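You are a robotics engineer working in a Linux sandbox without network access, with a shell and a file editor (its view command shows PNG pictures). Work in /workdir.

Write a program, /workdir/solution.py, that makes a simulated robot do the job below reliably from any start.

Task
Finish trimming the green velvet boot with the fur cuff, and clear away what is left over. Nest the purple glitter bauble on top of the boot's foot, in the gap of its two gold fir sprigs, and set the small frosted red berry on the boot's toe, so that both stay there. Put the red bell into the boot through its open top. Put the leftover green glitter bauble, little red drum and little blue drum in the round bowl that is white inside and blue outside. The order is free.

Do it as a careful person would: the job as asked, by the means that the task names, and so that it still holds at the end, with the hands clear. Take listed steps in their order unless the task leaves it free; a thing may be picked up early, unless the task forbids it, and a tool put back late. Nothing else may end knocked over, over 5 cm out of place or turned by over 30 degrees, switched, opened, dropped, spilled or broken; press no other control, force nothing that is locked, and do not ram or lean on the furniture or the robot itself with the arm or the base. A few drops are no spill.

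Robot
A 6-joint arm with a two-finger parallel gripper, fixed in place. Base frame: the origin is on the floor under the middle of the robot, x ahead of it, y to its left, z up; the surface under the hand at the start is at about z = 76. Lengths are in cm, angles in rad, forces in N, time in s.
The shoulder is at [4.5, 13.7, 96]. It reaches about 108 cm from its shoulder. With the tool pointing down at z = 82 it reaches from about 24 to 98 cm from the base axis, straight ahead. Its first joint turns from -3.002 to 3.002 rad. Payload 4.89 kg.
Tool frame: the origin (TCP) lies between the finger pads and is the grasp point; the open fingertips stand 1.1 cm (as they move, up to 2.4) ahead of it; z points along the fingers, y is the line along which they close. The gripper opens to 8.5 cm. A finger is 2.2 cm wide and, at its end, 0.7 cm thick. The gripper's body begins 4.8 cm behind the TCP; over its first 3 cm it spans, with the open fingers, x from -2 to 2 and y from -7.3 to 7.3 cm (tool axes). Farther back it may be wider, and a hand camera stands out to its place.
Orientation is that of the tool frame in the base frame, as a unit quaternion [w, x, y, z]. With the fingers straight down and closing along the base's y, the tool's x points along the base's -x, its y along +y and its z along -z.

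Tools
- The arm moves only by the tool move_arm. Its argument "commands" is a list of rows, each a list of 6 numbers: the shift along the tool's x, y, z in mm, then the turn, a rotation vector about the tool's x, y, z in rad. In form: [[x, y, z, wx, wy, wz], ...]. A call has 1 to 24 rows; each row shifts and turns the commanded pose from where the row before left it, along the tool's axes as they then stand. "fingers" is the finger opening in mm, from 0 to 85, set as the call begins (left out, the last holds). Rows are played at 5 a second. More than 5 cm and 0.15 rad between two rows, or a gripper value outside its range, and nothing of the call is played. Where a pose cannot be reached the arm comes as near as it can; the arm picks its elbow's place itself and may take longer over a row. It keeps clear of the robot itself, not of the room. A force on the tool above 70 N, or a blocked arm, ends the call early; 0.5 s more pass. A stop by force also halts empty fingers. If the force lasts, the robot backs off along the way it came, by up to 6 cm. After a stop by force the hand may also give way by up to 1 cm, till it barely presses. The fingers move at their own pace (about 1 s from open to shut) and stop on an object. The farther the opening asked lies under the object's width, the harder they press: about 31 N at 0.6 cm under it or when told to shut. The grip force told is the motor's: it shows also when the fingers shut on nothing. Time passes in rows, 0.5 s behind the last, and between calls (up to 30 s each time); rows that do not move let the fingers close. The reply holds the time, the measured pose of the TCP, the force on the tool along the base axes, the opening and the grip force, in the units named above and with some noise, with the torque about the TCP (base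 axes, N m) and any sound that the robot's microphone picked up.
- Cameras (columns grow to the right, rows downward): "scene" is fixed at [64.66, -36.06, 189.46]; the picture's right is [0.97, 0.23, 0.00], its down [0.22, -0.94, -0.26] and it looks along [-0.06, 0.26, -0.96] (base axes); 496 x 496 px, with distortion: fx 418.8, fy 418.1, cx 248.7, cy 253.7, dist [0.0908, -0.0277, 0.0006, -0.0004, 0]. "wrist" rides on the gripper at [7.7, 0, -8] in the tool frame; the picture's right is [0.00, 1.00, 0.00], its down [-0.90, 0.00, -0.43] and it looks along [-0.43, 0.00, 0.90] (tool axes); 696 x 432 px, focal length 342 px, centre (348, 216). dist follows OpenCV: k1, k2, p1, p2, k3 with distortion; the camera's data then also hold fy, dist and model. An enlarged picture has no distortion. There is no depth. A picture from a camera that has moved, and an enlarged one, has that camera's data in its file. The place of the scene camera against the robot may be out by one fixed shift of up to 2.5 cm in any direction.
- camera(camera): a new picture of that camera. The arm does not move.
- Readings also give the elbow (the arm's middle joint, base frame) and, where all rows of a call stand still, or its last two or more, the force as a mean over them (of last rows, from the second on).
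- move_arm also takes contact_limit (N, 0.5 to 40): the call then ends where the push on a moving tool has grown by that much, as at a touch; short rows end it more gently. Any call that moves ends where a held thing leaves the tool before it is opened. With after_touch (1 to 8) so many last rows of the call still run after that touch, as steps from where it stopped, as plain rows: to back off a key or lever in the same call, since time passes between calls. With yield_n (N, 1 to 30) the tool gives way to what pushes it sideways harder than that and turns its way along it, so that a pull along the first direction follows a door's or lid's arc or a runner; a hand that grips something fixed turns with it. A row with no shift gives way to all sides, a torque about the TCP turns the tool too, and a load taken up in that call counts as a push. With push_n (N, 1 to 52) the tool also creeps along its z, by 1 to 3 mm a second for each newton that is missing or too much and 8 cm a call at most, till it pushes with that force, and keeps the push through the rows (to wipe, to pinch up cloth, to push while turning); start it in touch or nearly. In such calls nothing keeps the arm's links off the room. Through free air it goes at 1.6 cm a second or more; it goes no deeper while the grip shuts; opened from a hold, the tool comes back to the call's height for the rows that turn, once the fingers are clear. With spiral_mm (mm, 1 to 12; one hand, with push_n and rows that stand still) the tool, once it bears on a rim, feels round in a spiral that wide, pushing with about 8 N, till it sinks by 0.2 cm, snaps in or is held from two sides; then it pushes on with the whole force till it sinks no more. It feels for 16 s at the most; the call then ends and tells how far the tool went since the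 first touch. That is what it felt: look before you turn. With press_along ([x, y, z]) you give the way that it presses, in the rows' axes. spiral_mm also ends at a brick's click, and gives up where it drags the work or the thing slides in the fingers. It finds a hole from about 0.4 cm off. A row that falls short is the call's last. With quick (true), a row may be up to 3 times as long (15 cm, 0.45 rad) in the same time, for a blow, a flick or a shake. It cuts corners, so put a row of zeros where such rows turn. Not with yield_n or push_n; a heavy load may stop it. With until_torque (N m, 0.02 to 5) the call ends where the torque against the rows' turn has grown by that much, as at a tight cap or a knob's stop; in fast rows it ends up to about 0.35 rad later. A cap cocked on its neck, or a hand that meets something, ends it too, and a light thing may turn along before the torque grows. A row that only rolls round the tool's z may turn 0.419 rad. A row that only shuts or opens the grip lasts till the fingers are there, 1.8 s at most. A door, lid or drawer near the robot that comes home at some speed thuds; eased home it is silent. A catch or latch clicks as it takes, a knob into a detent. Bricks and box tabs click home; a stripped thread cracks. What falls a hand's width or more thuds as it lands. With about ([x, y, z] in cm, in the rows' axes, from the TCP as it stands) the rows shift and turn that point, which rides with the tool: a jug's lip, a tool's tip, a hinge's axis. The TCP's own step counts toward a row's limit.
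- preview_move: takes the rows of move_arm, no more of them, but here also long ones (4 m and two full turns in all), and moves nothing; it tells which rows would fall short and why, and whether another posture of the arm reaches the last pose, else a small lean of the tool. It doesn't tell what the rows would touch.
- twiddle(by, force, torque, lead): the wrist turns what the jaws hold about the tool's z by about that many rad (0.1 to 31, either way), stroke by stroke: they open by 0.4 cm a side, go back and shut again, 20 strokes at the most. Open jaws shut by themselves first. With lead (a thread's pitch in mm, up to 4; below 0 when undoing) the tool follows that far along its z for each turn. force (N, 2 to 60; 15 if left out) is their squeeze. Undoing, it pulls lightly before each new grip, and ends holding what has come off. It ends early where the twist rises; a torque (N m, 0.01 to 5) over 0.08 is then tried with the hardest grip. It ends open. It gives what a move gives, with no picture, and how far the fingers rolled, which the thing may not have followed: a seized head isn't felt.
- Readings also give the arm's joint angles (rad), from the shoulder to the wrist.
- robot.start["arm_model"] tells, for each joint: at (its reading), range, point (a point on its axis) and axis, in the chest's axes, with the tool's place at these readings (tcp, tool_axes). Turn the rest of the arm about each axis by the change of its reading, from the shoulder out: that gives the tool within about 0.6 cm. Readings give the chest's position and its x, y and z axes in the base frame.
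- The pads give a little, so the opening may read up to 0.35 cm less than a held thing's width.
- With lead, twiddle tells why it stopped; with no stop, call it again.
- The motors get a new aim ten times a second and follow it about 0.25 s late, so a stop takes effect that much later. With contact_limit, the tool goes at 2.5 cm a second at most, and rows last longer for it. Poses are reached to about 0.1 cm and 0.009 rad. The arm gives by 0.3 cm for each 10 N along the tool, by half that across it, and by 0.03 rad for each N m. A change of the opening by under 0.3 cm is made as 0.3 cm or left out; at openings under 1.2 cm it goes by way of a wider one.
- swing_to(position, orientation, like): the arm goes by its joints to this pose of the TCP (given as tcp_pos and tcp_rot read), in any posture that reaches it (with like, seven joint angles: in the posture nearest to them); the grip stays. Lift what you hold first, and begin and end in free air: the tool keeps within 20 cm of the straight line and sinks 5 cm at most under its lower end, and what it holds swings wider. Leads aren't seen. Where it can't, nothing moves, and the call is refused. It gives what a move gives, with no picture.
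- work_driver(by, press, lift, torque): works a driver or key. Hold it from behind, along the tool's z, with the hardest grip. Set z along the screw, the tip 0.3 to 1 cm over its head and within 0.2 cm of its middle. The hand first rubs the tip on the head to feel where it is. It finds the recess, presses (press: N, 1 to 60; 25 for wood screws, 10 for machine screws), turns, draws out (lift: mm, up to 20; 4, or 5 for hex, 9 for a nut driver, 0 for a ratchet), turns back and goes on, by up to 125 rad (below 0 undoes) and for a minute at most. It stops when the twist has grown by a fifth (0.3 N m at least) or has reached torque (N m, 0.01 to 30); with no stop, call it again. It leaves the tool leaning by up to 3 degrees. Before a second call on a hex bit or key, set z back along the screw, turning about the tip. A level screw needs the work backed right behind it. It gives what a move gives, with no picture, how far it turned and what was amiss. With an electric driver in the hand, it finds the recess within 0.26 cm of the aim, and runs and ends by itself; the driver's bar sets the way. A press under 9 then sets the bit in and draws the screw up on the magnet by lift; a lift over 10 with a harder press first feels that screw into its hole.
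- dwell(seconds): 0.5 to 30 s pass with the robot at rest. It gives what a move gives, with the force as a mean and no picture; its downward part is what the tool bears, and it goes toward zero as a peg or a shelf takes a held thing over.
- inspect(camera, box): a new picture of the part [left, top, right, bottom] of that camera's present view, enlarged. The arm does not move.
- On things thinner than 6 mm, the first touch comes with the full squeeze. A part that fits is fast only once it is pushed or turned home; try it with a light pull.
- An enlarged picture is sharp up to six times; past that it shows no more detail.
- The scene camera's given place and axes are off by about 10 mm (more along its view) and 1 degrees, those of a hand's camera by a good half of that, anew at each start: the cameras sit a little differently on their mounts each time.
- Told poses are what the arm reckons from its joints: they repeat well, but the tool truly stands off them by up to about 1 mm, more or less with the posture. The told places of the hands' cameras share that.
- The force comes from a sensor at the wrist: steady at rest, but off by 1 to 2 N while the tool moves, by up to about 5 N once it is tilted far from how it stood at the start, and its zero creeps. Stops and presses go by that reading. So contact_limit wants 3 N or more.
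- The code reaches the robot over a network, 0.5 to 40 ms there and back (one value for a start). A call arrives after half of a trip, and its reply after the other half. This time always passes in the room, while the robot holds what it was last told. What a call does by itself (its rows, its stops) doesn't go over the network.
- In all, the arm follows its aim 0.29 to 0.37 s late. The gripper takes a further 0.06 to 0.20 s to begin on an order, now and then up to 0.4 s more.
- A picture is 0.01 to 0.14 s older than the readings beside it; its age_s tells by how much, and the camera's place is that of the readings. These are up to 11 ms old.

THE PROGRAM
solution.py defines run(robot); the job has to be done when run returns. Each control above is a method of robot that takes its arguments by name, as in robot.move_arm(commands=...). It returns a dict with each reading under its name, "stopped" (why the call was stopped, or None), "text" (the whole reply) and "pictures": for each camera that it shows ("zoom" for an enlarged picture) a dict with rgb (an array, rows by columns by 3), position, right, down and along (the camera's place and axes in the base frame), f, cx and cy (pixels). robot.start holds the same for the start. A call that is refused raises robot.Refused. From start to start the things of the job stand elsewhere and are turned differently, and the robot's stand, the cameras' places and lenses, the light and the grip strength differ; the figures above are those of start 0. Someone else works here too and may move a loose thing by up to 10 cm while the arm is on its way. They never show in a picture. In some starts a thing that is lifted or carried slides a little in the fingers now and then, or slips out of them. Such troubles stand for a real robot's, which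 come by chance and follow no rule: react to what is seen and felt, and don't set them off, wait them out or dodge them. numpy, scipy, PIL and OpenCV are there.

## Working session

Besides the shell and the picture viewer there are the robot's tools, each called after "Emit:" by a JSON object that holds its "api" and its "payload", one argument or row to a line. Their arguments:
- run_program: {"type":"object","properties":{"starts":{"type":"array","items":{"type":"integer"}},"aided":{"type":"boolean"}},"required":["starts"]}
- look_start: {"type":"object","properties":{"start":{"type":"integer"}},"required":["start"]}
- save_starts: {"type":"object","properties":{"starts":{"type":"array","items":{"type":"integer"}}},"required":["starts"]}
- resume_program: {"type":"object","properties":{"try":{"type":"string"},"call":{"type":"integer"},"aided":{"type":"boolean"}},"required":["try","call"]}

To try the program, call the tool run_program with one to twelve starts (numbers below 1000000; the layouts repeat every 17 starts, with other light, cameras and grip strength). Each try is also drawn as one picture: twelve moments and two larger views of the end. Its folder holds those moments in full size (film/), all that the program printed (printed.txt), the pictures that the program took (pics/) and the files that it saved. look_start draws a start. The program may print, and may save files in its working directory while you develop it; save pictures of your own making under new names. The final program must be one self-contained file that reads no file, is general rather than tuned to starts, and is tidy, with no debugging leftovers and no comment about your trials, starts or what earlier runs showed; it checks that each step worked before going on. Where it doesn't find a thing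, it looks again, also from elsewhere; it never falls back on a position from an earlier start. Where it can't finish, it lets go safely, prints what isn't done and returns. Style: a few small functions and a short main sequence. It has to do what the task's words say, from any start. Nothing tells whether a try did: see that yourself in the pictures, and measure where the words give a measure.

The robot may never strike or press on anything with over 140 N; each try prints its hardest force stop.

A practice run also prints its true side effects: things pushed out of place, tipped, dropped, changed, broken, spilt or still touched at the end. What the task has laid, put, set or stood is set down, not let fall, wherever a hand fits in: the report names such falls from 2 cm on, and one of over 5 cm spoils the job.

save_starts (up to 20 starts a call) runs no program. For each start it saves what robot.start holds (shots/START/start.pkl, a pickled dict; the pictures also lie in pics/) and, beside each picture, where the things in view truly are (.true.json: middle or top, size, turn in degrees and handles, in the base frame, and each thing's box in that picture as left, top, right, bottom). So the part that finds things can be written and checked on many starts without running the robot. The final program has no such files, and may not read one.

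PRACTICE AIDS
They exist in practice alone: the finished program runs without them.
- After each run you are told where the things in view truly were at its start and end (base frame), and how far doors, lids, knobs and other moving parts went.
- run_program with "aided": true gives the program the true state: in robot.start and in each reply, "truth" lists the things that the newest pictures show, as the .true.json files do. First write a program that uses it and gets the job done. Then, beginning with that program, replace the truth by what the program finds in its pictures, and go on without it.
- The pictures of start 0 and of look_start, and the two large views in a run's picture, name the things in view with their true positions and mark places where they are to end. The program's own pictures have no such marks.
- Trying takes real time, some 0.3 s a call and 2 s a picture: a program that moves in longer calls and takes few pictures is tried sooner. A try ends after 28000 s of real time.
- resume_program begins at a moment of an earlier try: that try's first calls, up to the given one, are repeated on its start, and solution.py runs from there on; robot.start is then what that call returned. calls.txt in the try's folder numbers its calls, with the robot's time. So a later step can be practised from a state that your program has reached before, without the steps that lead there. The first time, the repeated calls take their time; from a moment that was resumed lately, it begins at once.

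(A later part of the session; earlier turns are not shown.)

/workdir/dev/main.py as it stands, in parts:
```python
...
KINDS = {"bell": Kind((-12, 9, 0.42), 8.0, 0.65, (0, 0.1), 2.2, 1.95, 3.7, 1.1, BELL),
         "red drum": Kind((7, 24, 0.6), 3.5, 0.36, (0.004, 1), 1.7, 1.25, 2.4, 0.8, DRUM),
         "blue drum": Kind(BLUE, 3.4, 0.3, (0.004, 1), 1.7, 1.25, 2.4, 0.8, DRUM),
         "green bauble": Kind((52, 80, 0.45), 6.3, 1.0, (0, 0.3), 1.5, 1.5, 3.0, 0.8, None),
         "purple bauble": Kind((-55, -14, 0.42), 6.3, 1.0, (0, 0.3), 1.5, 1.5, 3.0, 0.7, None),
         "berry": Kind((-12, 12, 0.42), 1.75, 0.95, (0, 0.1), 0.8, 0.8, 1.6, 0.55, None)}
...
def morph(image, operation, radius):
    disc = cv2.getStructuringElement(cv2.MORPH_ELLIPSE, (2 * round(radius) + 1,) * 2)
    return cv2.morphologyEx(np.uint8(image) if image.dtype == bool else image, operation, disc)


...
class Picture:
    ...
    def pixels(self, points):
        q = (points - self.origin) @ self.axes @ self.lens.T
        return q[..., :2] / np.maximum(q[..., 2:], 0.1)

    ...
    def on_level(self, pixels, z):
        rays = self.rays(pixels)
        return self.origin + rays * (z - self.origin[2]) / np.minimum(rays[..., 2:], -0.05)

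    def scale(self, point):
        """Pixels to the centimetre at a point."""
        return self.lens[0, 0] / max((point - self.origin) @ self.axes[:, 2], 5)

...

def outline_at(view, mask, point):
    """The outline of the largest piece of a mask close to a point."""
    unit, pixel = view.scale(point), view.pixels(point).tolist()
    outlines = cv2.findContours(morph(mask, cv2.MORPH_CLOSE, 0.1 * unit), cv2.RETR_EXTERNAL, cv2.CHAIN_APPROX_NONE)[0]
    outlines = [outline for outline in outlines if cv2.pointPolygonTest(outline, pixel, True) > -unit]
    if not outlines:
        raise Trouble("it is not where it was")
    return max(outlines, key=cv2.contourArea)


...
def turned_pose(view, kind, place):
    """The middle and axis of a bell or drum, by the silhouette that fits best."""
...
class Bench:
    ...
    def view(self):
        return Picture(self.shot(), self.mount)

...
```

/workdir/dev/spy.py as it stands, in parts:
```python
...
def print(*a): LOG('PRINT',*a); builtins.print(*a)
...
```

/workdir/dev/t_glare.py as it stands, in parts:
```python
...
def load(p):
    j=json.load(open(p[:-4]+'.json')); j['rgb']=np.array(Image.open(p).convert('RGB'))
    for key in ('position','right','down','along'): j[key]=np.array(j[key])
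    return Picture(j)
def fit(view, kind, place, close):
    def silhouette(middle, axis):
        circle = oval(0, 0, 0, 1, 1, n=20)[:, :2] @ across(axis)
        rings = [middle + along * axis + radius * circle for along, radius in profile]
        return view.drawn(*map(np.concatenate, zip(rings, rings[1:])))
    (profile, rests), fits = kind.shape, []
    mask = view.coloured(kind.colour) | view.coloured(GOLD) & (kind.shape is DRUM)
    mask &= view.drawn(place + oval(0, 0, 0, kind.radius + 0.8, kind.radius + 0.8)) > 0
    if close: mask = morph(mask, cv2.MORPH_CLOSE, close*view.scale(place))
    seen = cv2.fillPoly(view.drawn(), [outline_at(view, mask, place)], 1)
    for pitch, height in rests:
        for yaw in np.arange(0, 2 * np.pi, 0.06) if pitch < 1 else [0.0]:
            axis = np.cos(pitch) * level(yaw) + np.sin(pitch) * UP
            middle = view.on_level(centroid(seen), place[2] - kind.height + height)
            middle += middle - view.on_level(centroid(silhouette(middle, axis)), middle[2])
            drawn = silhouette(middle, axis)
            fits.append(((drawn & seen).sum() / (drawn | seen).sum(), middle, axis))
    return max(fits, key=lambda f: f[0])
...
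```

```bash
cd /workdir && python3 - <<'E'
s=open('solution.py').read()
a='''def outline_at(view, mask, point):
    """The outline of the largest piece of a mask close to a point."""
    unit, pixel = view.scale(point), view.pixels(point).tolist()
    outlines = cv2.findContours(morph(mask, cv2.MORPH_CLOSE, 0.1 * unit), cv2.RETR_EXTERNAL, cv2.CHAIN_APPROX_NONE)[0]
'''
b='''def outline_at(view, mask, point, glare=0.1):
    """The outline of the largest piece of a mask close to a point, bridging streaks of glare of that half-width."""
    unit, pixel = view.scale(point), view.pixels(point).tolist()
    outlines = cv2.findContours(morph(mask, cv2.MORPH_CLOSE, glare * unit), cv2.RETR_EXTERNAL, cv2.CHAIN_APPROX_NONE)[0]
'''
assert s.count(a)==1; s=s.replace(a,b)
a='[outline_at(view, mask, place)], 1)'
assert s.count(a)==1; s=s.replace(a,'[outline_at(view, mask, place, glare=0.3)], 1)')
open('solution.py','w').write(s)
E
cp solution.py dev/main.py; cp solution.py dev/main_v4.py; diff dev/main_v3.py solution.py; awk 'length>120' solution.py | wc -l
python3 - <<'E'
import sys; sys.path.insert(0,'dev')
from t_glare import *
v=load('runs/022_start622229/pics/083_wrist.png')
print(turned_pose(v,KINDS['red drum'],v.on_level(np.array([341.,227.]),77.25)))
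E
```

```text
343,344c343,344
< def outline_at(view, mask, point):
<     """The outline of the largest piece of a mask close to a point."""
---
> def outline_at(view, mask, point, glare=0.1):
>     """The outline of the largest piece of a mask close to a point, bridging streaks of glare of that half-width."""
346c346
<     outlines = cv2.findContours(morph(mask, cv2.MORPH_CLOSE, 0.1 * unit), cv2.RETR_EXTERNAL, cv2.CHAIN_APPROX_NONE)[0]
---
>     outlines = cv2.findContours(morph(mask, cv2.MORPH_CLOSE, glare * unit), cv2.RETR_EXTERNAL, cv2.CHAIN_APPROX_NONE)[0]
384c384
<     seen = cv2.fillPoly(view.drawn(), [outline_at(view, mask, place)], 1)
---
>     seen = cv2.fillPoly(view.drawn(), [outline_at(view, mask, place, glare=0.3)], 1)
0
(array([ 38.48726861, -44.90431335,  77.25      ]), array([-0.90407214,  0.42737988,  0.        ]))
```

Emit:
{"api": "run_program", "payload": {
  "starts": [700000,700001,700002,700003,700004,700005,700006,700007,700008]
}}

```text
start 700000: the program ran to its end; ended at 288 s after 240 calls; force stops 0; side effects: none; picture: runs/023_start700000/film.png
truly, at the start (base frame, cm): glitter bauble middle [28.4, 27.9, 77.5], turned -176.0 degrees; gap between the sprigs top [92.8, 33.9, 82.0], turned -83.0 degrees; frosted craft berry middle [61.6, -3.7, 76.8], turned 95.0 degrees; boot toe top [92.5, 30.9, 82.0], turned -83.0 degrees; bell ornament middle [99.6, 6.8, 77.7], turned 75.0 degrees; velvet boot ornament middle [92.1, 37.9, 82.6], turned -83.0 degrees; drum ornament middle [70.6, 43.2, 77.3], turned 57.0 degrees; cereal bowl middle [44.8, 1.9, 78.7], turned 153.0 degrees; drum ornament middle [60.4, 20.5, 77.3], turned 120.0 degrees; glitter bauble middle [47.2, 49.9, 77.5], turned -26.0 degrees
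truly, at the end (base frame, cm): glitter bauble middle [93.4, 33.7, 83.6], turned 66.0 degrees; gap between the sprigs top [92.8, 33.9, 82.0], turned -83.0 degrees; frosted craft berry middle [92.4, 30.3, 82.8], turned -113.0 degrees; boot toe top [92.6, 30.9, 82.0], turned -83.0 degrees; bell ornament middle [91.4, 44.9, 77.6], turned -114.0 degrees; velvet boot ornament middle [92.1, 38.0, 82.6], turned -83.0 degrees; cereal bowl middle [44.8, 1.6, 78.7], turned 153.0 degrees; glitter bauble middle [44.8, 3.5, 78.4], turned 94.0 degrees; gold fir sprig middle [88.4, 32.8, 83.4], turned -83.0 degrees; gold fir sprig middle [96.0, 35.6, 83.6], turned -83.0 degrees; drums drawer middle [102.7, 61.1, 86.8], slid to 0.0 (shut 0.0, open 11.5); velvet offcut middle [76.1, 56.8, 76.1], its own corners [[74.6, 46.7, 76.1], [85.7, 56.6, 76.1], [77.7, 66.4, 76.1], [66.5, 56.6, 76.2]], 100% lying open; fill light switch middle [108.3, 16.9, 78.8], turned to 12.0 degrees (shut -12.0, open 12.0); baubles drawer middle [102.7, 61.1, 79.2], slid to 0.0 (shut 0.0, open 11.5); wooden star middle [76.5, 4.6, 76.5], turned -158.0 degrees
truly, parts that move: glue gun trigger turns from 0 (shut) to 20 (open) degrees: -0 at the start, -0 to -0 on the way, -0 at the end; glue gun switch turns from -12 (shut) to 12 (open) degrees: 12 at the start, 12 to 12 on the way, 12 at the end; fill light switch turns from -12 (shut) to 12 (open) degrees: 12 at the start, 12 to 12 on the way, 12 at the end; drums drawer slides from 0 (shut) to 115 (open) mm: 0 at the start, 0 to 0 on the way, 0 at the end; baubles drawer slides from 0 (shut) to 115 (open) mm: 0 at the start, 0 to 0 on the way, 0 at the end; glue gun stand turns from 55 (shut) to 0 (open) degrees: -0 at the start, -0 to -0 on the way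, -0 at the end
Done: the boot is trimmed and the leftovers are in the bowl.

start 700001: the program ran to its end; ended at 299 s after 257 calls; force stops 0; side effects: none; picture: runs/023_start700001/film.png
truly, at the start (base frame, cm): glitter bauble middle [31.1, 9.6, 77.5], turned 68.0 degrees; gap between the sprigs top [88.5, -11.2, 82.0], turned -105.0 degrees; frosted craft berry middle [63.9, -3.8, 76.8], turned -150.0 degrees; boot toe top [87.2, -13.9, 82.0], turned -105.0 degrees; bell ornament middle [89.9, -38.5, 77.7], turned 125.0 degrees; velvet boot ornament middle [89.4, -7.2, 82.6], turned -105.0 degrees; drum ornament middle [60.1, 25.9, 77.3], turned 16.0 degrees; cereal bowl middle [41.2, -42.3, 78.7], turned 92.0 degrees; drum ornament middle [67.8, -9.7, 77.3], turned -178.0 degrees; glitter bauble middle [39.7, 13.0, 77.5], turned -3.0 degrees
truly, at the end (base frame, cm): glitter bauble middle [89.0, -11.6, 83.5], turned 52.0 degrees; gap between the sprigs top [88.6, -11.2, 82.0], turned -105.0 degrees; frosted craft berry middle [87.0, -14.8, 82.8], turned -115.0 degrees; boot toe top [87.3, -13.9, 82.0], turned -105.0 degrees; bell ornament middle [90.2, -5.3, 77.9], turned 105.0 degrees; velvet boot ornament middle [89.5, -7.2, 82.6], turned -105.0 degrees; drum ornament middle [41.4, -44.2, 78.1], turned 45.0 degrees; cereal bowl middle [41.0, -42.5, 78.7], turned 92.0 degrees; drum ornament middle [39.3, -42.0, 78.1], turned -142.0 degrees; glitter bauble middle [42.2, -40.9, 78.4], turned 47.0 degrees; gold fir sprig middle [92.2, -10.9, 83.6], turned -105.0 degrees; gold fir sprig middle [84.1, -10.6, 83.4], turned -105.0 degrees; fill light switch middle [108.3, -8.1, 78.8], turned to 12.0 degrees (shut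 -12.0, open 12.0); wooden star middle [76.5, -20.4, 76.5], turned -158.0 degrees; wooden star middle [72.2, -24.4, 76.5], turned -170.0 degrees; glue gun stand middle [76.9, -34.3, 76.7], turned to -0.0 degrees (shut 55.0, open 0.0)
truly, parts that move: glue gun switch turns from -12 (shut) to 12 (open) degrees: 12 at the start, 12 to 12 on the way, 12 at the end; glue gun trigger turns from 0 (shut) to 20 (open) degrees: -0 at the start, -0 to -0 on the way, -0 at the end; glue gun stand turns from 55 (shut) to 0 (open) degrees: -0 at the start, -0 to -0 on the way, -0 at the end; fill light switch turns from -12 (shut) to 12 (open) degrees: 12 at the start, 12 to 12 on the way, 12 at the end; glue gun feed collar slides from 0 (shut) to 4 (open) mm: -0 at the start, -0 to -0 on the way, -0 at the end; drums drawer slides from 0 (shut) to 115 (open) mm: 0 at the start, 0 to 0 on the way, 0 at the end
Done: the boot is trimmed and the leftovers are in the bowl.

start 700002: the program ran to its end; ended at 276 s after 227 calls; force stops 0; side effects: none; picture: runs/023_start700002/film.png
truly, at the start (base frame, cm): glitter bauble middle [28.3, -27.6, 77.5], turned -38.0 degrees; gap between the sprigs top [62.5, -48.0, 82.0], turned 51.0 degrees; frosted craft berry middle [31.6, -66.7, 76.8], turned 176.0 degrees; boot toe top [64.8, -46.1, 82.0], turned 51.0 degrees; bell ornament middle [55.0, -74.4, 77.7], turned 118.0 degrees; velvet boot ornament middle [60.0, -51.3, 82.6], turned 51.0 degrees; drum ornament middle [66.8, -30.5, 77.3], turned -169.0 degrees; cereal bowl middle [11.5, -48.8, 78.7], turned -157.0 degrees; drum ornament middle [38.4, -53.7, 77.3], turned -33.0 degrees; glitter bauble middle [32.2, -32.2, 77.5], turned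 -159.0 degrees
truly, at the end (base frame, cm): glitter bauble middle [62.3, -47.4, 83.5], turned -156.0 degrees; gap between the sprigs top [62.5, -48.0, 82.0], turned 51.0 degrees; frosted craft berry middle [65.5, -45.4, 82.8], turned 31.0 degrees; boot toe top [64.8, -46.1, 82.0], turned 51.0 degrees; bell ornament middle [59.7, -53.1, 77.9], turned -166.0 degrees; velvet boot ornament middle [60.0, -51.3, 82.6], turned 51.0 degrees; drum ornament middle [10.5, -50.5, 78.1], turned -169.0 degrees; cereal bowl middle [11.2, -48.8, 78.7], turned -158.0 degrees; drum ornament middle [10.1, -47.4, 78.1], turned 3.0 degrees; glitter bauble middle [13.1, -48.5, 78.4], turned 8.0 degrees; gold fir sprig middle [66.3, -50.4, 83.4], turned 51.0 degrees; gold fir sprig middle [59.0, -46.8, 83.6], turned 51.0 degrees; velvet offcut middle [79.8, -34.8, 76.1], its own corners [[71.7, -40.9, 76.1], [86.5, -41.8, 76.1], [87.7, -29.1, 76.1], [72.9, -28.2, 76.2]], 100% lying open; drums drawer middle [101.7, -50.6, 86.8], slid to 0.0 (shut 0.0, open 11.5); wooden star middle [43.2, -72.0, 76.5], turned 157.0 degrees; baubles drawer middle [101.7, -50.6, 79.2], slid to 0.0 (shut 0.0, open 11.5)
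truly, parts that move: glue gun switch turns from -12 (shut) to 12 (open) degrees: 12 at the start, 12 to 12 on the way, 12 at the end; glue gun trigger turns from 0 (shut) to 20 (open) degrees: -0 at the start, -0 to -0 on the way, -0 at the end; glue gun stand turns from 55 (shut) to 0 (open) degrees: -0 at the start, -0 to -0 on the way, -0 at the end; drums drawer slides from 0 (shut) to 115 (open) mm: 0 at the start, 0 to 0 on the way, 0 at the end; fill light switch turns from -12 (shut) to 12 (open) degrees: 12 at the start, 12 to 12 on the way, 12 at the end; glue gun feed collar slides from 0 (shut) to 4 (open) mm: -0 at the start, -0 to -0 on the way, -0 at the end; baubles drawer slides from 0 (shut) to 115 (open) mm: 0 at the start, 0 to 0 on the way, 0 at the end
Done: the boot is trimmed and the leftovers are in the bowl.

start 700003: the program ran to its end; ended at 271 s after 226 calls; force stops 0; side effects: none; picture: runs/023_start700003/film.png
truly, at the start (base frame, cm): glitter bauble middle [40.7, 1.1, 77.5], turned -64.0 degrees; gap between the sprigs top [89.6, 19.2, 82.0], turned -150.0 degrees; frosted craft berry middle [65.3, -9.4, 76.8], turned 130.0 degrees; boot toe top [86.8, 18.2, 82.0], turned -150.0 degrees; bell ornament middle [101.0, -12.8, 77.7], turned 175.0 degrees; velvet boot ornament middle [93.1, 21.4, 82.6], turned -150.0 degrees; drum ornament middle [72.1, 26.8, 77.3], turned 159.0 degrees; cereal bowl middle [35.0, -13.2, 78.7], turned 155.0 degrees; drum ornament middle [67.3, 23.7, 77.3], turned -20.0 degrees; glitter bauble middle [43.3, 37.1, 77.5], turned 46.0 degrees; lamp shade middle [72.0, -30.2, 139.5], turned to 0.0 degrees (shut 0.0, open 40.0); hot glue stick middle [69.7, -20.7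, 83.4], turned 11.0 degrees; glue gun middle [70.8, -20.5, 80.0], turned 11.0 degrees; glue gun trigger middle [71.4, -20.4, 78.8], turned to -0.0 degrees (shut 0.0, open 20.0); wooden star middle [72.2, -9.4, 76.5], turned -170.0 degrees; wooden star middle [76.5, -5.4, 76.5], turned -158.0 degrees
truly, at the end (base frame, cm): glitter bauble middle [89.7, 18.6, 83.5], turned -3.0 degrees; gap between the sprigs top [89.7, 19.2, 82.0], turned -150.0 degrees; frosted craft berry middle [86.0, 17.9, 82.8], turned -160.0 degrees; boot toe top [86.8, 18.2, 82.0], turned -150.0 degrees; bell ornament middle [98.5, 22.3, 78.2], turned 122.0 degrees; velvet boot ornament middle [93.1, 21.4, 82.6], turned -150.0 degrees; cereal bowl middle [34.8, -13.6, 78.7], turned 155.0 degrees; gold fir sprig middle [92.5, 16.9, 83.6], turned -150.0 degrees; gold fir sprig middle [86.9, 22.8, 83.4], turned -150.0 degrees; wooden star middle [76.5, -5.4, 76.5], turned -158.0 degrees; drums drawer middle [102.7, 51.1, 86.8], slid to 0.0 (shut 0.0, open 11.5); wooden star middle [72.2, -9.4, 76.5], turned -170.0 degrees; velvet offcut middle [76.1, 46.8, 76.1], its own corners [[74.6, 36.8, 76.1], [85.7, 46.6, 76.1], [77.6, 56.4, 76.1], [66.5, 46.6, 76.2]], 100% lying open; baubles drawer middle [102.7, 51.1, 79.2], slid to 0.0 (shut 0.0, open 11.5)
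truly, parts that move: lamp shade turns from 0 (shut) to 40 (open) degrees: 0 at the start, 0 to 0 on the way, 0 at the end; glue gun trigger turns from 0 (shut) to 20 (open) degrees: -0 at the start, -0 to -0 on the way, -0 at the end; glue gun switch turns from -12 (shut) to 12 (open) degrees: 12 at the start, 12 to 12 on the way, 12 at the end; fill light switch turns from -12 (shut) to 12 (open) degrees: 12 at the start, 12 to 12 on the way, 12 at the end; drums drawer slides from 0 (shut) to 115 (open) mm: 0 at the start, 0 to 0 on the way, 0 at the end; glue gun stand turns from 55 (shut) to 0 (open) degrees: -0 at the start, -0 to -0 on the way, -0 at the end; baubles drawer slides from 0 (shut) to 115 (open) mm: 0 at the start, 0 to 0 on the way, 0 at the end
Done: the boot is trimmed and the leftovers are in the bowl.

start 700004: the program ran to its end; ended at 278 s after 229 calls; force stops 0; side effects: none; picture: runs/023_start700004/film.png
truly, at the start (base frame, cm): glitter bauble middle [33.9, -20.3, 77.5], turned 69.0 degrees; gap between the sprigs top [68.0, -49.3, 82.0], turned 147.0 degrees; frosted craft berry middle [56.4, -47.0, 76.8], turned -137.0 degrees; boot toe top [65.9, -47.2, 82.0], turned 147.0 degrees; bell ornament middle [59.1, -79.5, 77.7], turned 105.0 degrees; velvet boot ornament middle [71.6, -51.4, 82.6], turned 147.0 degrees; drum ornament middle [38.4, -45.7, 77.3], turned -25.0 degrees; cereal bowl middle [15.1, -42.4, 78.7], turned -76.0 degrees; drum ornament middle [43.3, -41.6, 77.3], turned -53.0 degrees; glitter bauble middle [38.9, -16.1, 77.5], turned 125.0 degrees
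truly, at the end (base frame, cm): glitter bauble middle [67.5, -49.5, 83.5], turned -49.0 degrees; gap between the sprigs top [68.1, -49.2, 82.0], turned 147.0 degrees; frosted craft berry middle [65.2, -46.7, 82.8], turned 165.0 degrees; boot toe top [66.0, -47.1, 82.0], turned 147.0 degrees; bell ornament middle [76.5, -53.1, 78.8], turned -123.0 degrees; velvet boot ornament middle [71.6, -51.3, 82.6], turned 147.0 degrees; cereal bowl middle [14.7, -42.5, 78.7], turned -76.0 degrees; drum ornament middle [13.6, -41.2, 78.1], turned -172.0 degrees; glitter bauble middle [16.8, -42.5, 78.5], turned 10.0 degrees; gold fir sprig middle [67.3, -52.8, 83.6], turned 147.0 degrees; gold fir sprig middle [70.1, -45.1, 83.4], turned 147.0 degrees; velvet offcut middle [79.8, -34.8, 76.1], its own corners [[71.7, -40.9, 76.1], [86.5, -41.8, 76.1], [87.7, -29.1, 76.1], [72.9, -28.2, 76.2]], 100% lying open; wooden star middle [43.2, -72.0, 76.5], turned 157.0 degrees; drums drawer middle [101.7, -50.6, 86.8], slid to 0.0 (shut 0.0, open 11.5); fill light switch middle [74.4, -85.8, 78.8], turned to 12.0 degrees (shut -12.0, open 12.0); wooden star middle [37.4, -71.9, 76.5], turned 145.0 degrees
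truly, parts that move: glue gun switch turns from -12 (shut) to 12 (open) degrees: 12 at the start, 12 to 12 on the way, 12 at the end; glue gun trigger turns from 0 (shut) to 20 (open) degrees: -0 at the start, -0 to -0 on the way, -0 at the end; drums drawer slides from 0 (shut) to 115 (open) mm: 0 at the start, 0 to 0 on the way, 0 at the end; fill light switch turns from -12 (shut) to 12 (open) degrees: 12 at the start, 12 to 12 on the way, 12 at the end; glue gun stand turns from 55 (shut) to 0 (open) degrees: -0 at the start, -0 to -0 on the way, -0 at the end; baubles drawer slides from 0 (shut) to 115 (open) mm: 0 at the start, 0 to 0 on the way, 0 at the end; berries drawer slides from 0 (shut) to 115 (open) mm: 0 at the start, 0 to 0 on the way, 0 at the end
Done: the boot is trimmed and the leftovers are in the bowl.

start 700005: the program ran to its end; ended at 313 s after 238 calls; force stops 0; side effects: none; picture: runs/023_start700005/film.png
truly, at the start (base frame, cm): glitter bauble middle [15.6, -51.9, 77.5], turned 0.0 degrees; gap between the sprigs top [72.4, -72.5, 82.0], turned 71.0 degrees; frosted craft berry middle [51.3, -69.8, 76.8], turned -70.0 degrees; boot toe top [73.9, -69.9, 82.0], turned 71.0 degrees; bell ornament middle [35.9, -55.1, 77.7], turned 16.0 degrees; velvet boot ornament middle [71.3, -76.5, 82.6], turned 71.0 degrees; drum ornament middle [51.9, -31.5, 77.3], turned 27.0 degrees; cereal bowl middle [2.7, -54.4, 78.7], turned 41.0 degrees; drum ornament middle [59.9, -43.3, 77.3], turned -103.0 degrees; glitter bauble middle [42.1, -28.2, 77.5], turned 41.0 degrees
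truly, at the end (base frame, cm): glitter bauble middle [72.3, -72.1, 83.5], turned -141.0 degrees; gap between the sprigs top [72.3, -72.3, 82.0], turned 72.0 degrees; frosted craft berry middle [74.0, -68.7, 82.7], turned 108.0 degrees; boot toe top [73.7, -69.7, 82.0], turned 72.0 degrees; bell ornament middle [68.4, -81.6, 77.3], turned -6.0 degrees; velvet boot ornament middle [71.2, -76.3, 82.6], turned 72.0 degrees; drum ornament middle [1.7, -56.0, 78.1], turned 2.0 degrees; cereal bowl middle [2.7, -54.4, 78.7], turned 41.0 degrees; drum ornament middle [2.5, -52.7, 78.1], turned 135.0 degrees; glitter bauble middle [4.6, -54.8, 78.4], turned -5.0 degrees; gold fir sprig middle [68.6, -72.5, 83.6], turned 72.0 degrees; gold fir sprig middle [76.7, -73.2, 83.4], turned 72.0 degrees; wooden star middle [43.2, -72.0, 76.5], turned 157.0 degrees; wooden star middle [37.4, -71.9, 76.5], turned 145.0 degrees; drums drawer middle [101.7, -50.6, 86.8], slid to 0.0 (shut 0.0, open 11.5); hot glue stick middle [27.6, -78.0, 83.4], turned -34.0 degrees
truly, parts that move: glue gun switch turns from -12 (shut) to 12 (open) degrees: 12 at the start, 12 to 12 on the way, 12 at the end; glue gun trigger turns from 0 (shut) to 20 (open) degrees: -0 at the start, -0 to -0 on the way, -0 at the end; drums drawer slides from 0 (shut) to 115 (open) mm: 0 at the start, 0 to 0 on the way, 0 at the end; glue gun stand turns from 55 (shut) to 0 (open) degrees: -0 at the start, -0 to -0 on the way, -0 at the end; baubles drawer slides from 0 (shut) to 115 (open) mm: 0 at the start, 0 to 0 on the way, 0 at the end
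Done: the boot is trimmed and the leftovers are in the bowl.

start 700006: the program ran to its end; ended at 323 s after 241 calls; force stops 0; side effects: none; picture: runs/023_start700006/film.png
truly, at the start (base frame, cm): glitter bauble middle [33.3, -30.1, 77.5], turned -28.0 degrees; gap between the sprigs top [75.7, -55.3, 82.0], turned 32.0 degrees; frosted craft berry middle [31.6, -65.0, 76.8], turned -144.0 degrees; boot toe top [78.5, -54.3, 82.0], turned 32.0 degrees; bell ornament middle [52.3, -74.3, 77.7], turned 155.0 degrees; velvet boot ornament middle [72.3, -57.6, 82.6], turned 32.0 degrees; drum ornament middle [68.6, -23.9, 77.3], turned 137.0 degrees; cereal bowl middle [5.8, -47.7, 78.7], turned -164.0 degrees; drum ornament middle [53.5, -38.0, 77.3], turned 52.0 degrees; glitter bauble middle [44.0, -13.2, 77.5], turned -123.0 degrees; hot glue stick middle [31.2, -74.5, 83.4], turned -34.0 degrees; wooden star middle [40.9, -68.3, 76.5], turned 145.0 degrees; glue gun switch middle [28.7, -71.2, 78.2], turned to 12.0 degrees (shut -12.0, open 12.0)
truly, at the end (base frame, cm): glitter bauble middle [75.4, -54.8, 83.5], turned -177.0 degrees; gap between the sprigs top [75.6, -55.4, 82.0], turned 32.0 degrees; frosted craft berry middle [79.2, -53.7, 82.8], turned 63.0 degrees; boot toe top [78.4, -54.3, 82.0], turned 32.0 degrees; bell ornament middle [66.7, -59.4, 77.3], turned -51.0 degrees; velvet boot ornament middle [72.2, -57.7, 82.6], turned 32.0 degrees; drum ornament middle [4.7, -49.1, 78.1], turned 6.0 degrees; cereal bowl middle [5.6, -47.6, 78.7], turned -164.0 degrees; drum ornament middle [4.8, -46.0, 78.1], turned -5.0 degrees; glitter bauble middle [7.5, -48.0, 78.4], turned 5.0 degrees; gold fir sprig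 middle [72.8, -53.1, 83.6], turned 32.0 degrees; gold fir sprig middle [78.5, -58.9, 83.4], turned 32.0 degrees; velvet offcut middle [83.4, -31.3, 76.1], its own corners [[75.2, -37.4, 76.1], [90.0, -38.3, 76.1], [91.3, -25.6, 76.1], [76.5, -24.7, 76.2]], 100% lying open; drums drawer middle [105.2, -47.1, 86.8], slid to 0.0 (shut 0.0, open 11.5); fill light switch middle [78.0, -82.3, 78.8], turned to 12.0 degrees (shut -12.0, open 12.0); wooden star middle [46.8, -68.5, 76.5], turned 157.0 degrees
truly, parts that move: glue gun switch turns from -12 (shut) to 12 (open) degrees: 12 at the start, 12 to 12 on the way, 12 at the end; glue gun feed collar slides from 0 (shut) to 4 (open) mm: -0 at the start, -0 to -0 on the way, -0 at the end; glue gun trigger turns from 0 (shut) to 20 (open) degrees: -0 at the start, -0 to -0 on the way, -0 at the end; fill light switch turns from -12 (shut) to 12 (open) degrees: 12 at the start, 12 to 12 on the way, 12 at the end; drums drawer slides from 0 (shut) to 115 (open) mm: 0 at the start, 0 to 0 on the way, 0 at the end; glue gun stand turns from 55 (shut) to 0 (open) degrees: -0 at the start, -0 to -0 on the way, -0 at the end; baubles drawer slides from 0 (shut) to 115 (open) mm: 0 at the start, 0 to 0 on the way, 0 at the end
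Done: the boot is trimmed and the leftovers are in the bowl.

start 700007: the program ran to its end; ended at 276 s after 227 calls; force stops 0; side effects: none; picture: runs/023_start700007/film.png
truly, at the start (base frame, cm): glitter bauble middle [32.5, 0.5, 77.5], turned -41.0 degrees; gap between the sprigs top [70.8, 12.1, 82.0], turned 85.0 degrees; frosted craft berry middle [68.4, -11.1, 76.8], turned -34.0 degrees; boot toe top [71.7, 14.9, 82.0], turned 85.0 degrees; bell ornament middle [100.9, -14.4, 77.7], turned 133.0 degrees; velvet boot ornament middle [70.7, 8.0, 82.6], turned 85.0 degrees; drum ornament middle [79.5, 16.9, 77.3], turned 154.0 degrees; cereal bowl middle [39.7, -25.6, 78.7], turned 168.0 degrees; drum ornament middle [52.9, 8.1, 77.3], turned -141.0 degrees; glitter bauble middle [49.4, -6.3, 77.5], turned -68.0 degrees; gold fir sprig middle [67.3, 11.1, 83.6], turned 85.0 degrees; hot glue stick middle [69.7, -30.7, 83.4], turned 11.0 degrees; wooden star middle [72.2, -19.4, 76.5], turned -170.0 degrees; glue gun switch middle [65.6, -30.1, 78.2], turned to 12.0 degrees (shut -12.0, open 12.0); gold fir sprig middle [75.4, 12.3, 83.4], turned 85.0 degrees; glue gun middle [70.8, -30.5, 80.0], turned 11.0 degrees
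truly, at the end (base frame, cm): glitter bauble middle [70.3, 12.4, 83.5], turned -119.0 degrees; gap between the sprigs top [70.8, 12.1, 82.0], turned 85.0 degrees; frosted craft berry middle [72.0, 16.1, 82.8], turned 66.0 degrees; boot toe top [71.7, 14.9, 82.0], turned 85.0 degrees; bell ornament middle [71.4, 4.8, 77.9], turned -163.0 degrees; velvet boot ornament middle [70.7, 8.0, 82.6], turned 85.0 degrees; cereal bowl middle [39.6, -25.6, 78.7], turned 170.0 degrees; gold fir sprig middle [75.4, 12.3, 83.4], turned 85.0 degrees; gold fir sprig middle [67.3, 11.1, 83.6], turned 85.0 degrees; wooden star middle [76.5, -15.4, 76.5], turned -158.0 degrees; velvet offcut middle [76.1, 36.8, 76.1], its own corners [[74.6, 26.8, 76.1], [85.7, 36.6, 76.1], [77.6, 46.4, 76.1], [66.5, 36.6, 76.2]], 100% lying open; wooden star middle [72.2, -19.4, 76.5], turned -170.0 degrees; drums drawer middle [102.7, 41.1, 86.8], slid to 0.0 (shut 0.0, open 11.5)
truly, parts that move: glue gun switch turns from -12 (shut) to 12 (open) degrees: 12 at the start, 12 to 12 on the way, 12 at the end; glue gun trigger turns from 0 (shut) to 20 (open) degrees: -0 at the start, -0 to -0 on the way, -0 at the end; fill light switch turns from -12 (shut) to 12 (open) degrees: 12 at the start, 12 to 12 on the way, 12 at the end; glue gun stand turns from 55 (shut) to 0 (open) degrees: -0 at the start, -0 to -0 on the way, -0 at the end; drums drawer slides from 0 (shut) to 115 (open) mm: 0 at the start, 0 to 0 on the way, 0 at the end; baubles drawer slides from 0 (shut) to 115 (open) mm: 0 at the start, 0 to 0 on the way, 0 at the end
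Done: the boot is trimmed and the leftovers are in the bowl.

start 700008: the program ran to its end; ended at 282 s after 227 calls; force stops 0; side effects: none; picture: runs/023_start700008/film.png
truly, at the start (base frame, cm): glitter bauble middle [34.9, -12.2, 77.5], turned -165.0 degrees; gap between the sprigs top [94.5, 12.4, 82.0], turned 179.0 degrees; frosted craft berry middle [57.3, -34.4, 76.8], turned 27.0 degrees; boot toe top [91.6, 13.0, 82.0], turned 179.0 degrees; bell ornament middle [62.7, -25.5, 77.7], turned 2.0 degrees; velvet boot ornament middle [98.6, 12.5, 82.6], turned 179.0 degrees; drum ornament middle [82.1, 8.4, 77.3], turned 76.0 degrees; cereal bowl middle [41.3, -23.7, 78.7], turned 175.0 degrees; drum ornament middle [68.8, -4.1, 77.3], turned -141.0 degrees; glitter bauble middle [30.2, 16.7, 77.5], turned -146.0 degrees; lamp shade middle [72.0, -45.2, 139.5], turned to 0.0 degrees (shut 0.0, open 40.0); hot glue stick middle [69.7, -35.7, 83.4], turned 11.0 degrees
truly, at the end (base frame, cm): glitter bauble middle [94.1, 12.0, 83.5], turned -21.0 degrees; gap between the sprigs top [94.5, 12.4, 82.0], turned 179.0 degrees; frosted craft berry middle [90.7, 13.2, 82.8], turned 171.0 degrees; boot toe top [91.6, 13.0, 82.0], turned 179.0 degrees; bell ornament middle [105.0, 12.2, 77.6], turned 172.0 degrees; velvet boot ornament middle [98.6, 12.5, 82.6], turned 179.0 degrees; drum ornament middle [42.0, -25.3, 78.1], turned 61.0 degrees; cereal bowl middle [41.2, -23.7, 78.7], turned 175.0 degrees; drum ornament middle [39.5, -23.6, 78.1], turned -127.0 degrees; glitter bauble middle [42.4, -22.1, 78.4], turned 54.0 degrees; gold fir sprig middle [95.7, 8.9, 83.6], turned 179.0 degrees; gold fir sprig middle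 [94.0, 16.9, 83.4], turned 179.0 degrees; fill light switch middle [108.3, -8.1, 78.8], turned to 12.0 degrees (shut -12.0, open 12.0); drums drawer middle [102.7, 36.1, 86.8], slid to 0.0 (shut 0.0, open 11.5); baubles drawer middle [102.7, 36.1, 79.2], slid to 0.0 (shut 0.0, open 11.5); velvet offcut middle [76.1, 31.8, 76.1], its own corners [[74.6, 21.8, 76.1], [85.7, 31.6, 76.1], [77.6, 41.4, 76.1], [66.5, 31.6, 76.2]], 100% lying open
truly, parts that move: lamp shade turns from 0 (shut) to 40 (open) degrees: 0 at the start, 0 to 0 on the way, 0 at the end; glue gun switch turns from -12 (shut) to 12 (open) degrees: 12 at the start, 12 to 12 on the way, 12 at the end; glue gun trigger turns from 0 (shut) to 20 (open) degrees: -0 at the start, -0 to -0 on the way, -0 at the end; glue gun stand turns from 55 (shut) to 0 (open) degrees: -0 at the start, -0 to -0 on the way, -0 at the end; drums drawer slides from 0 (shut) to 115 (open) mm: 0 at the start, 0 to 0 on the way, 0 at the end; fill light switch turns from -12 (shut) to 12 (open) degrees: 12 at the start, 12 to 12 on the way, 12 at the end; baubles drawer slides from 0 (shut) to 115 (open) mm: 0 at the start, 0 to 0 on the way, 0 at the end
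Done: the boot is trimmed and the leftovers are in the bowl.
```

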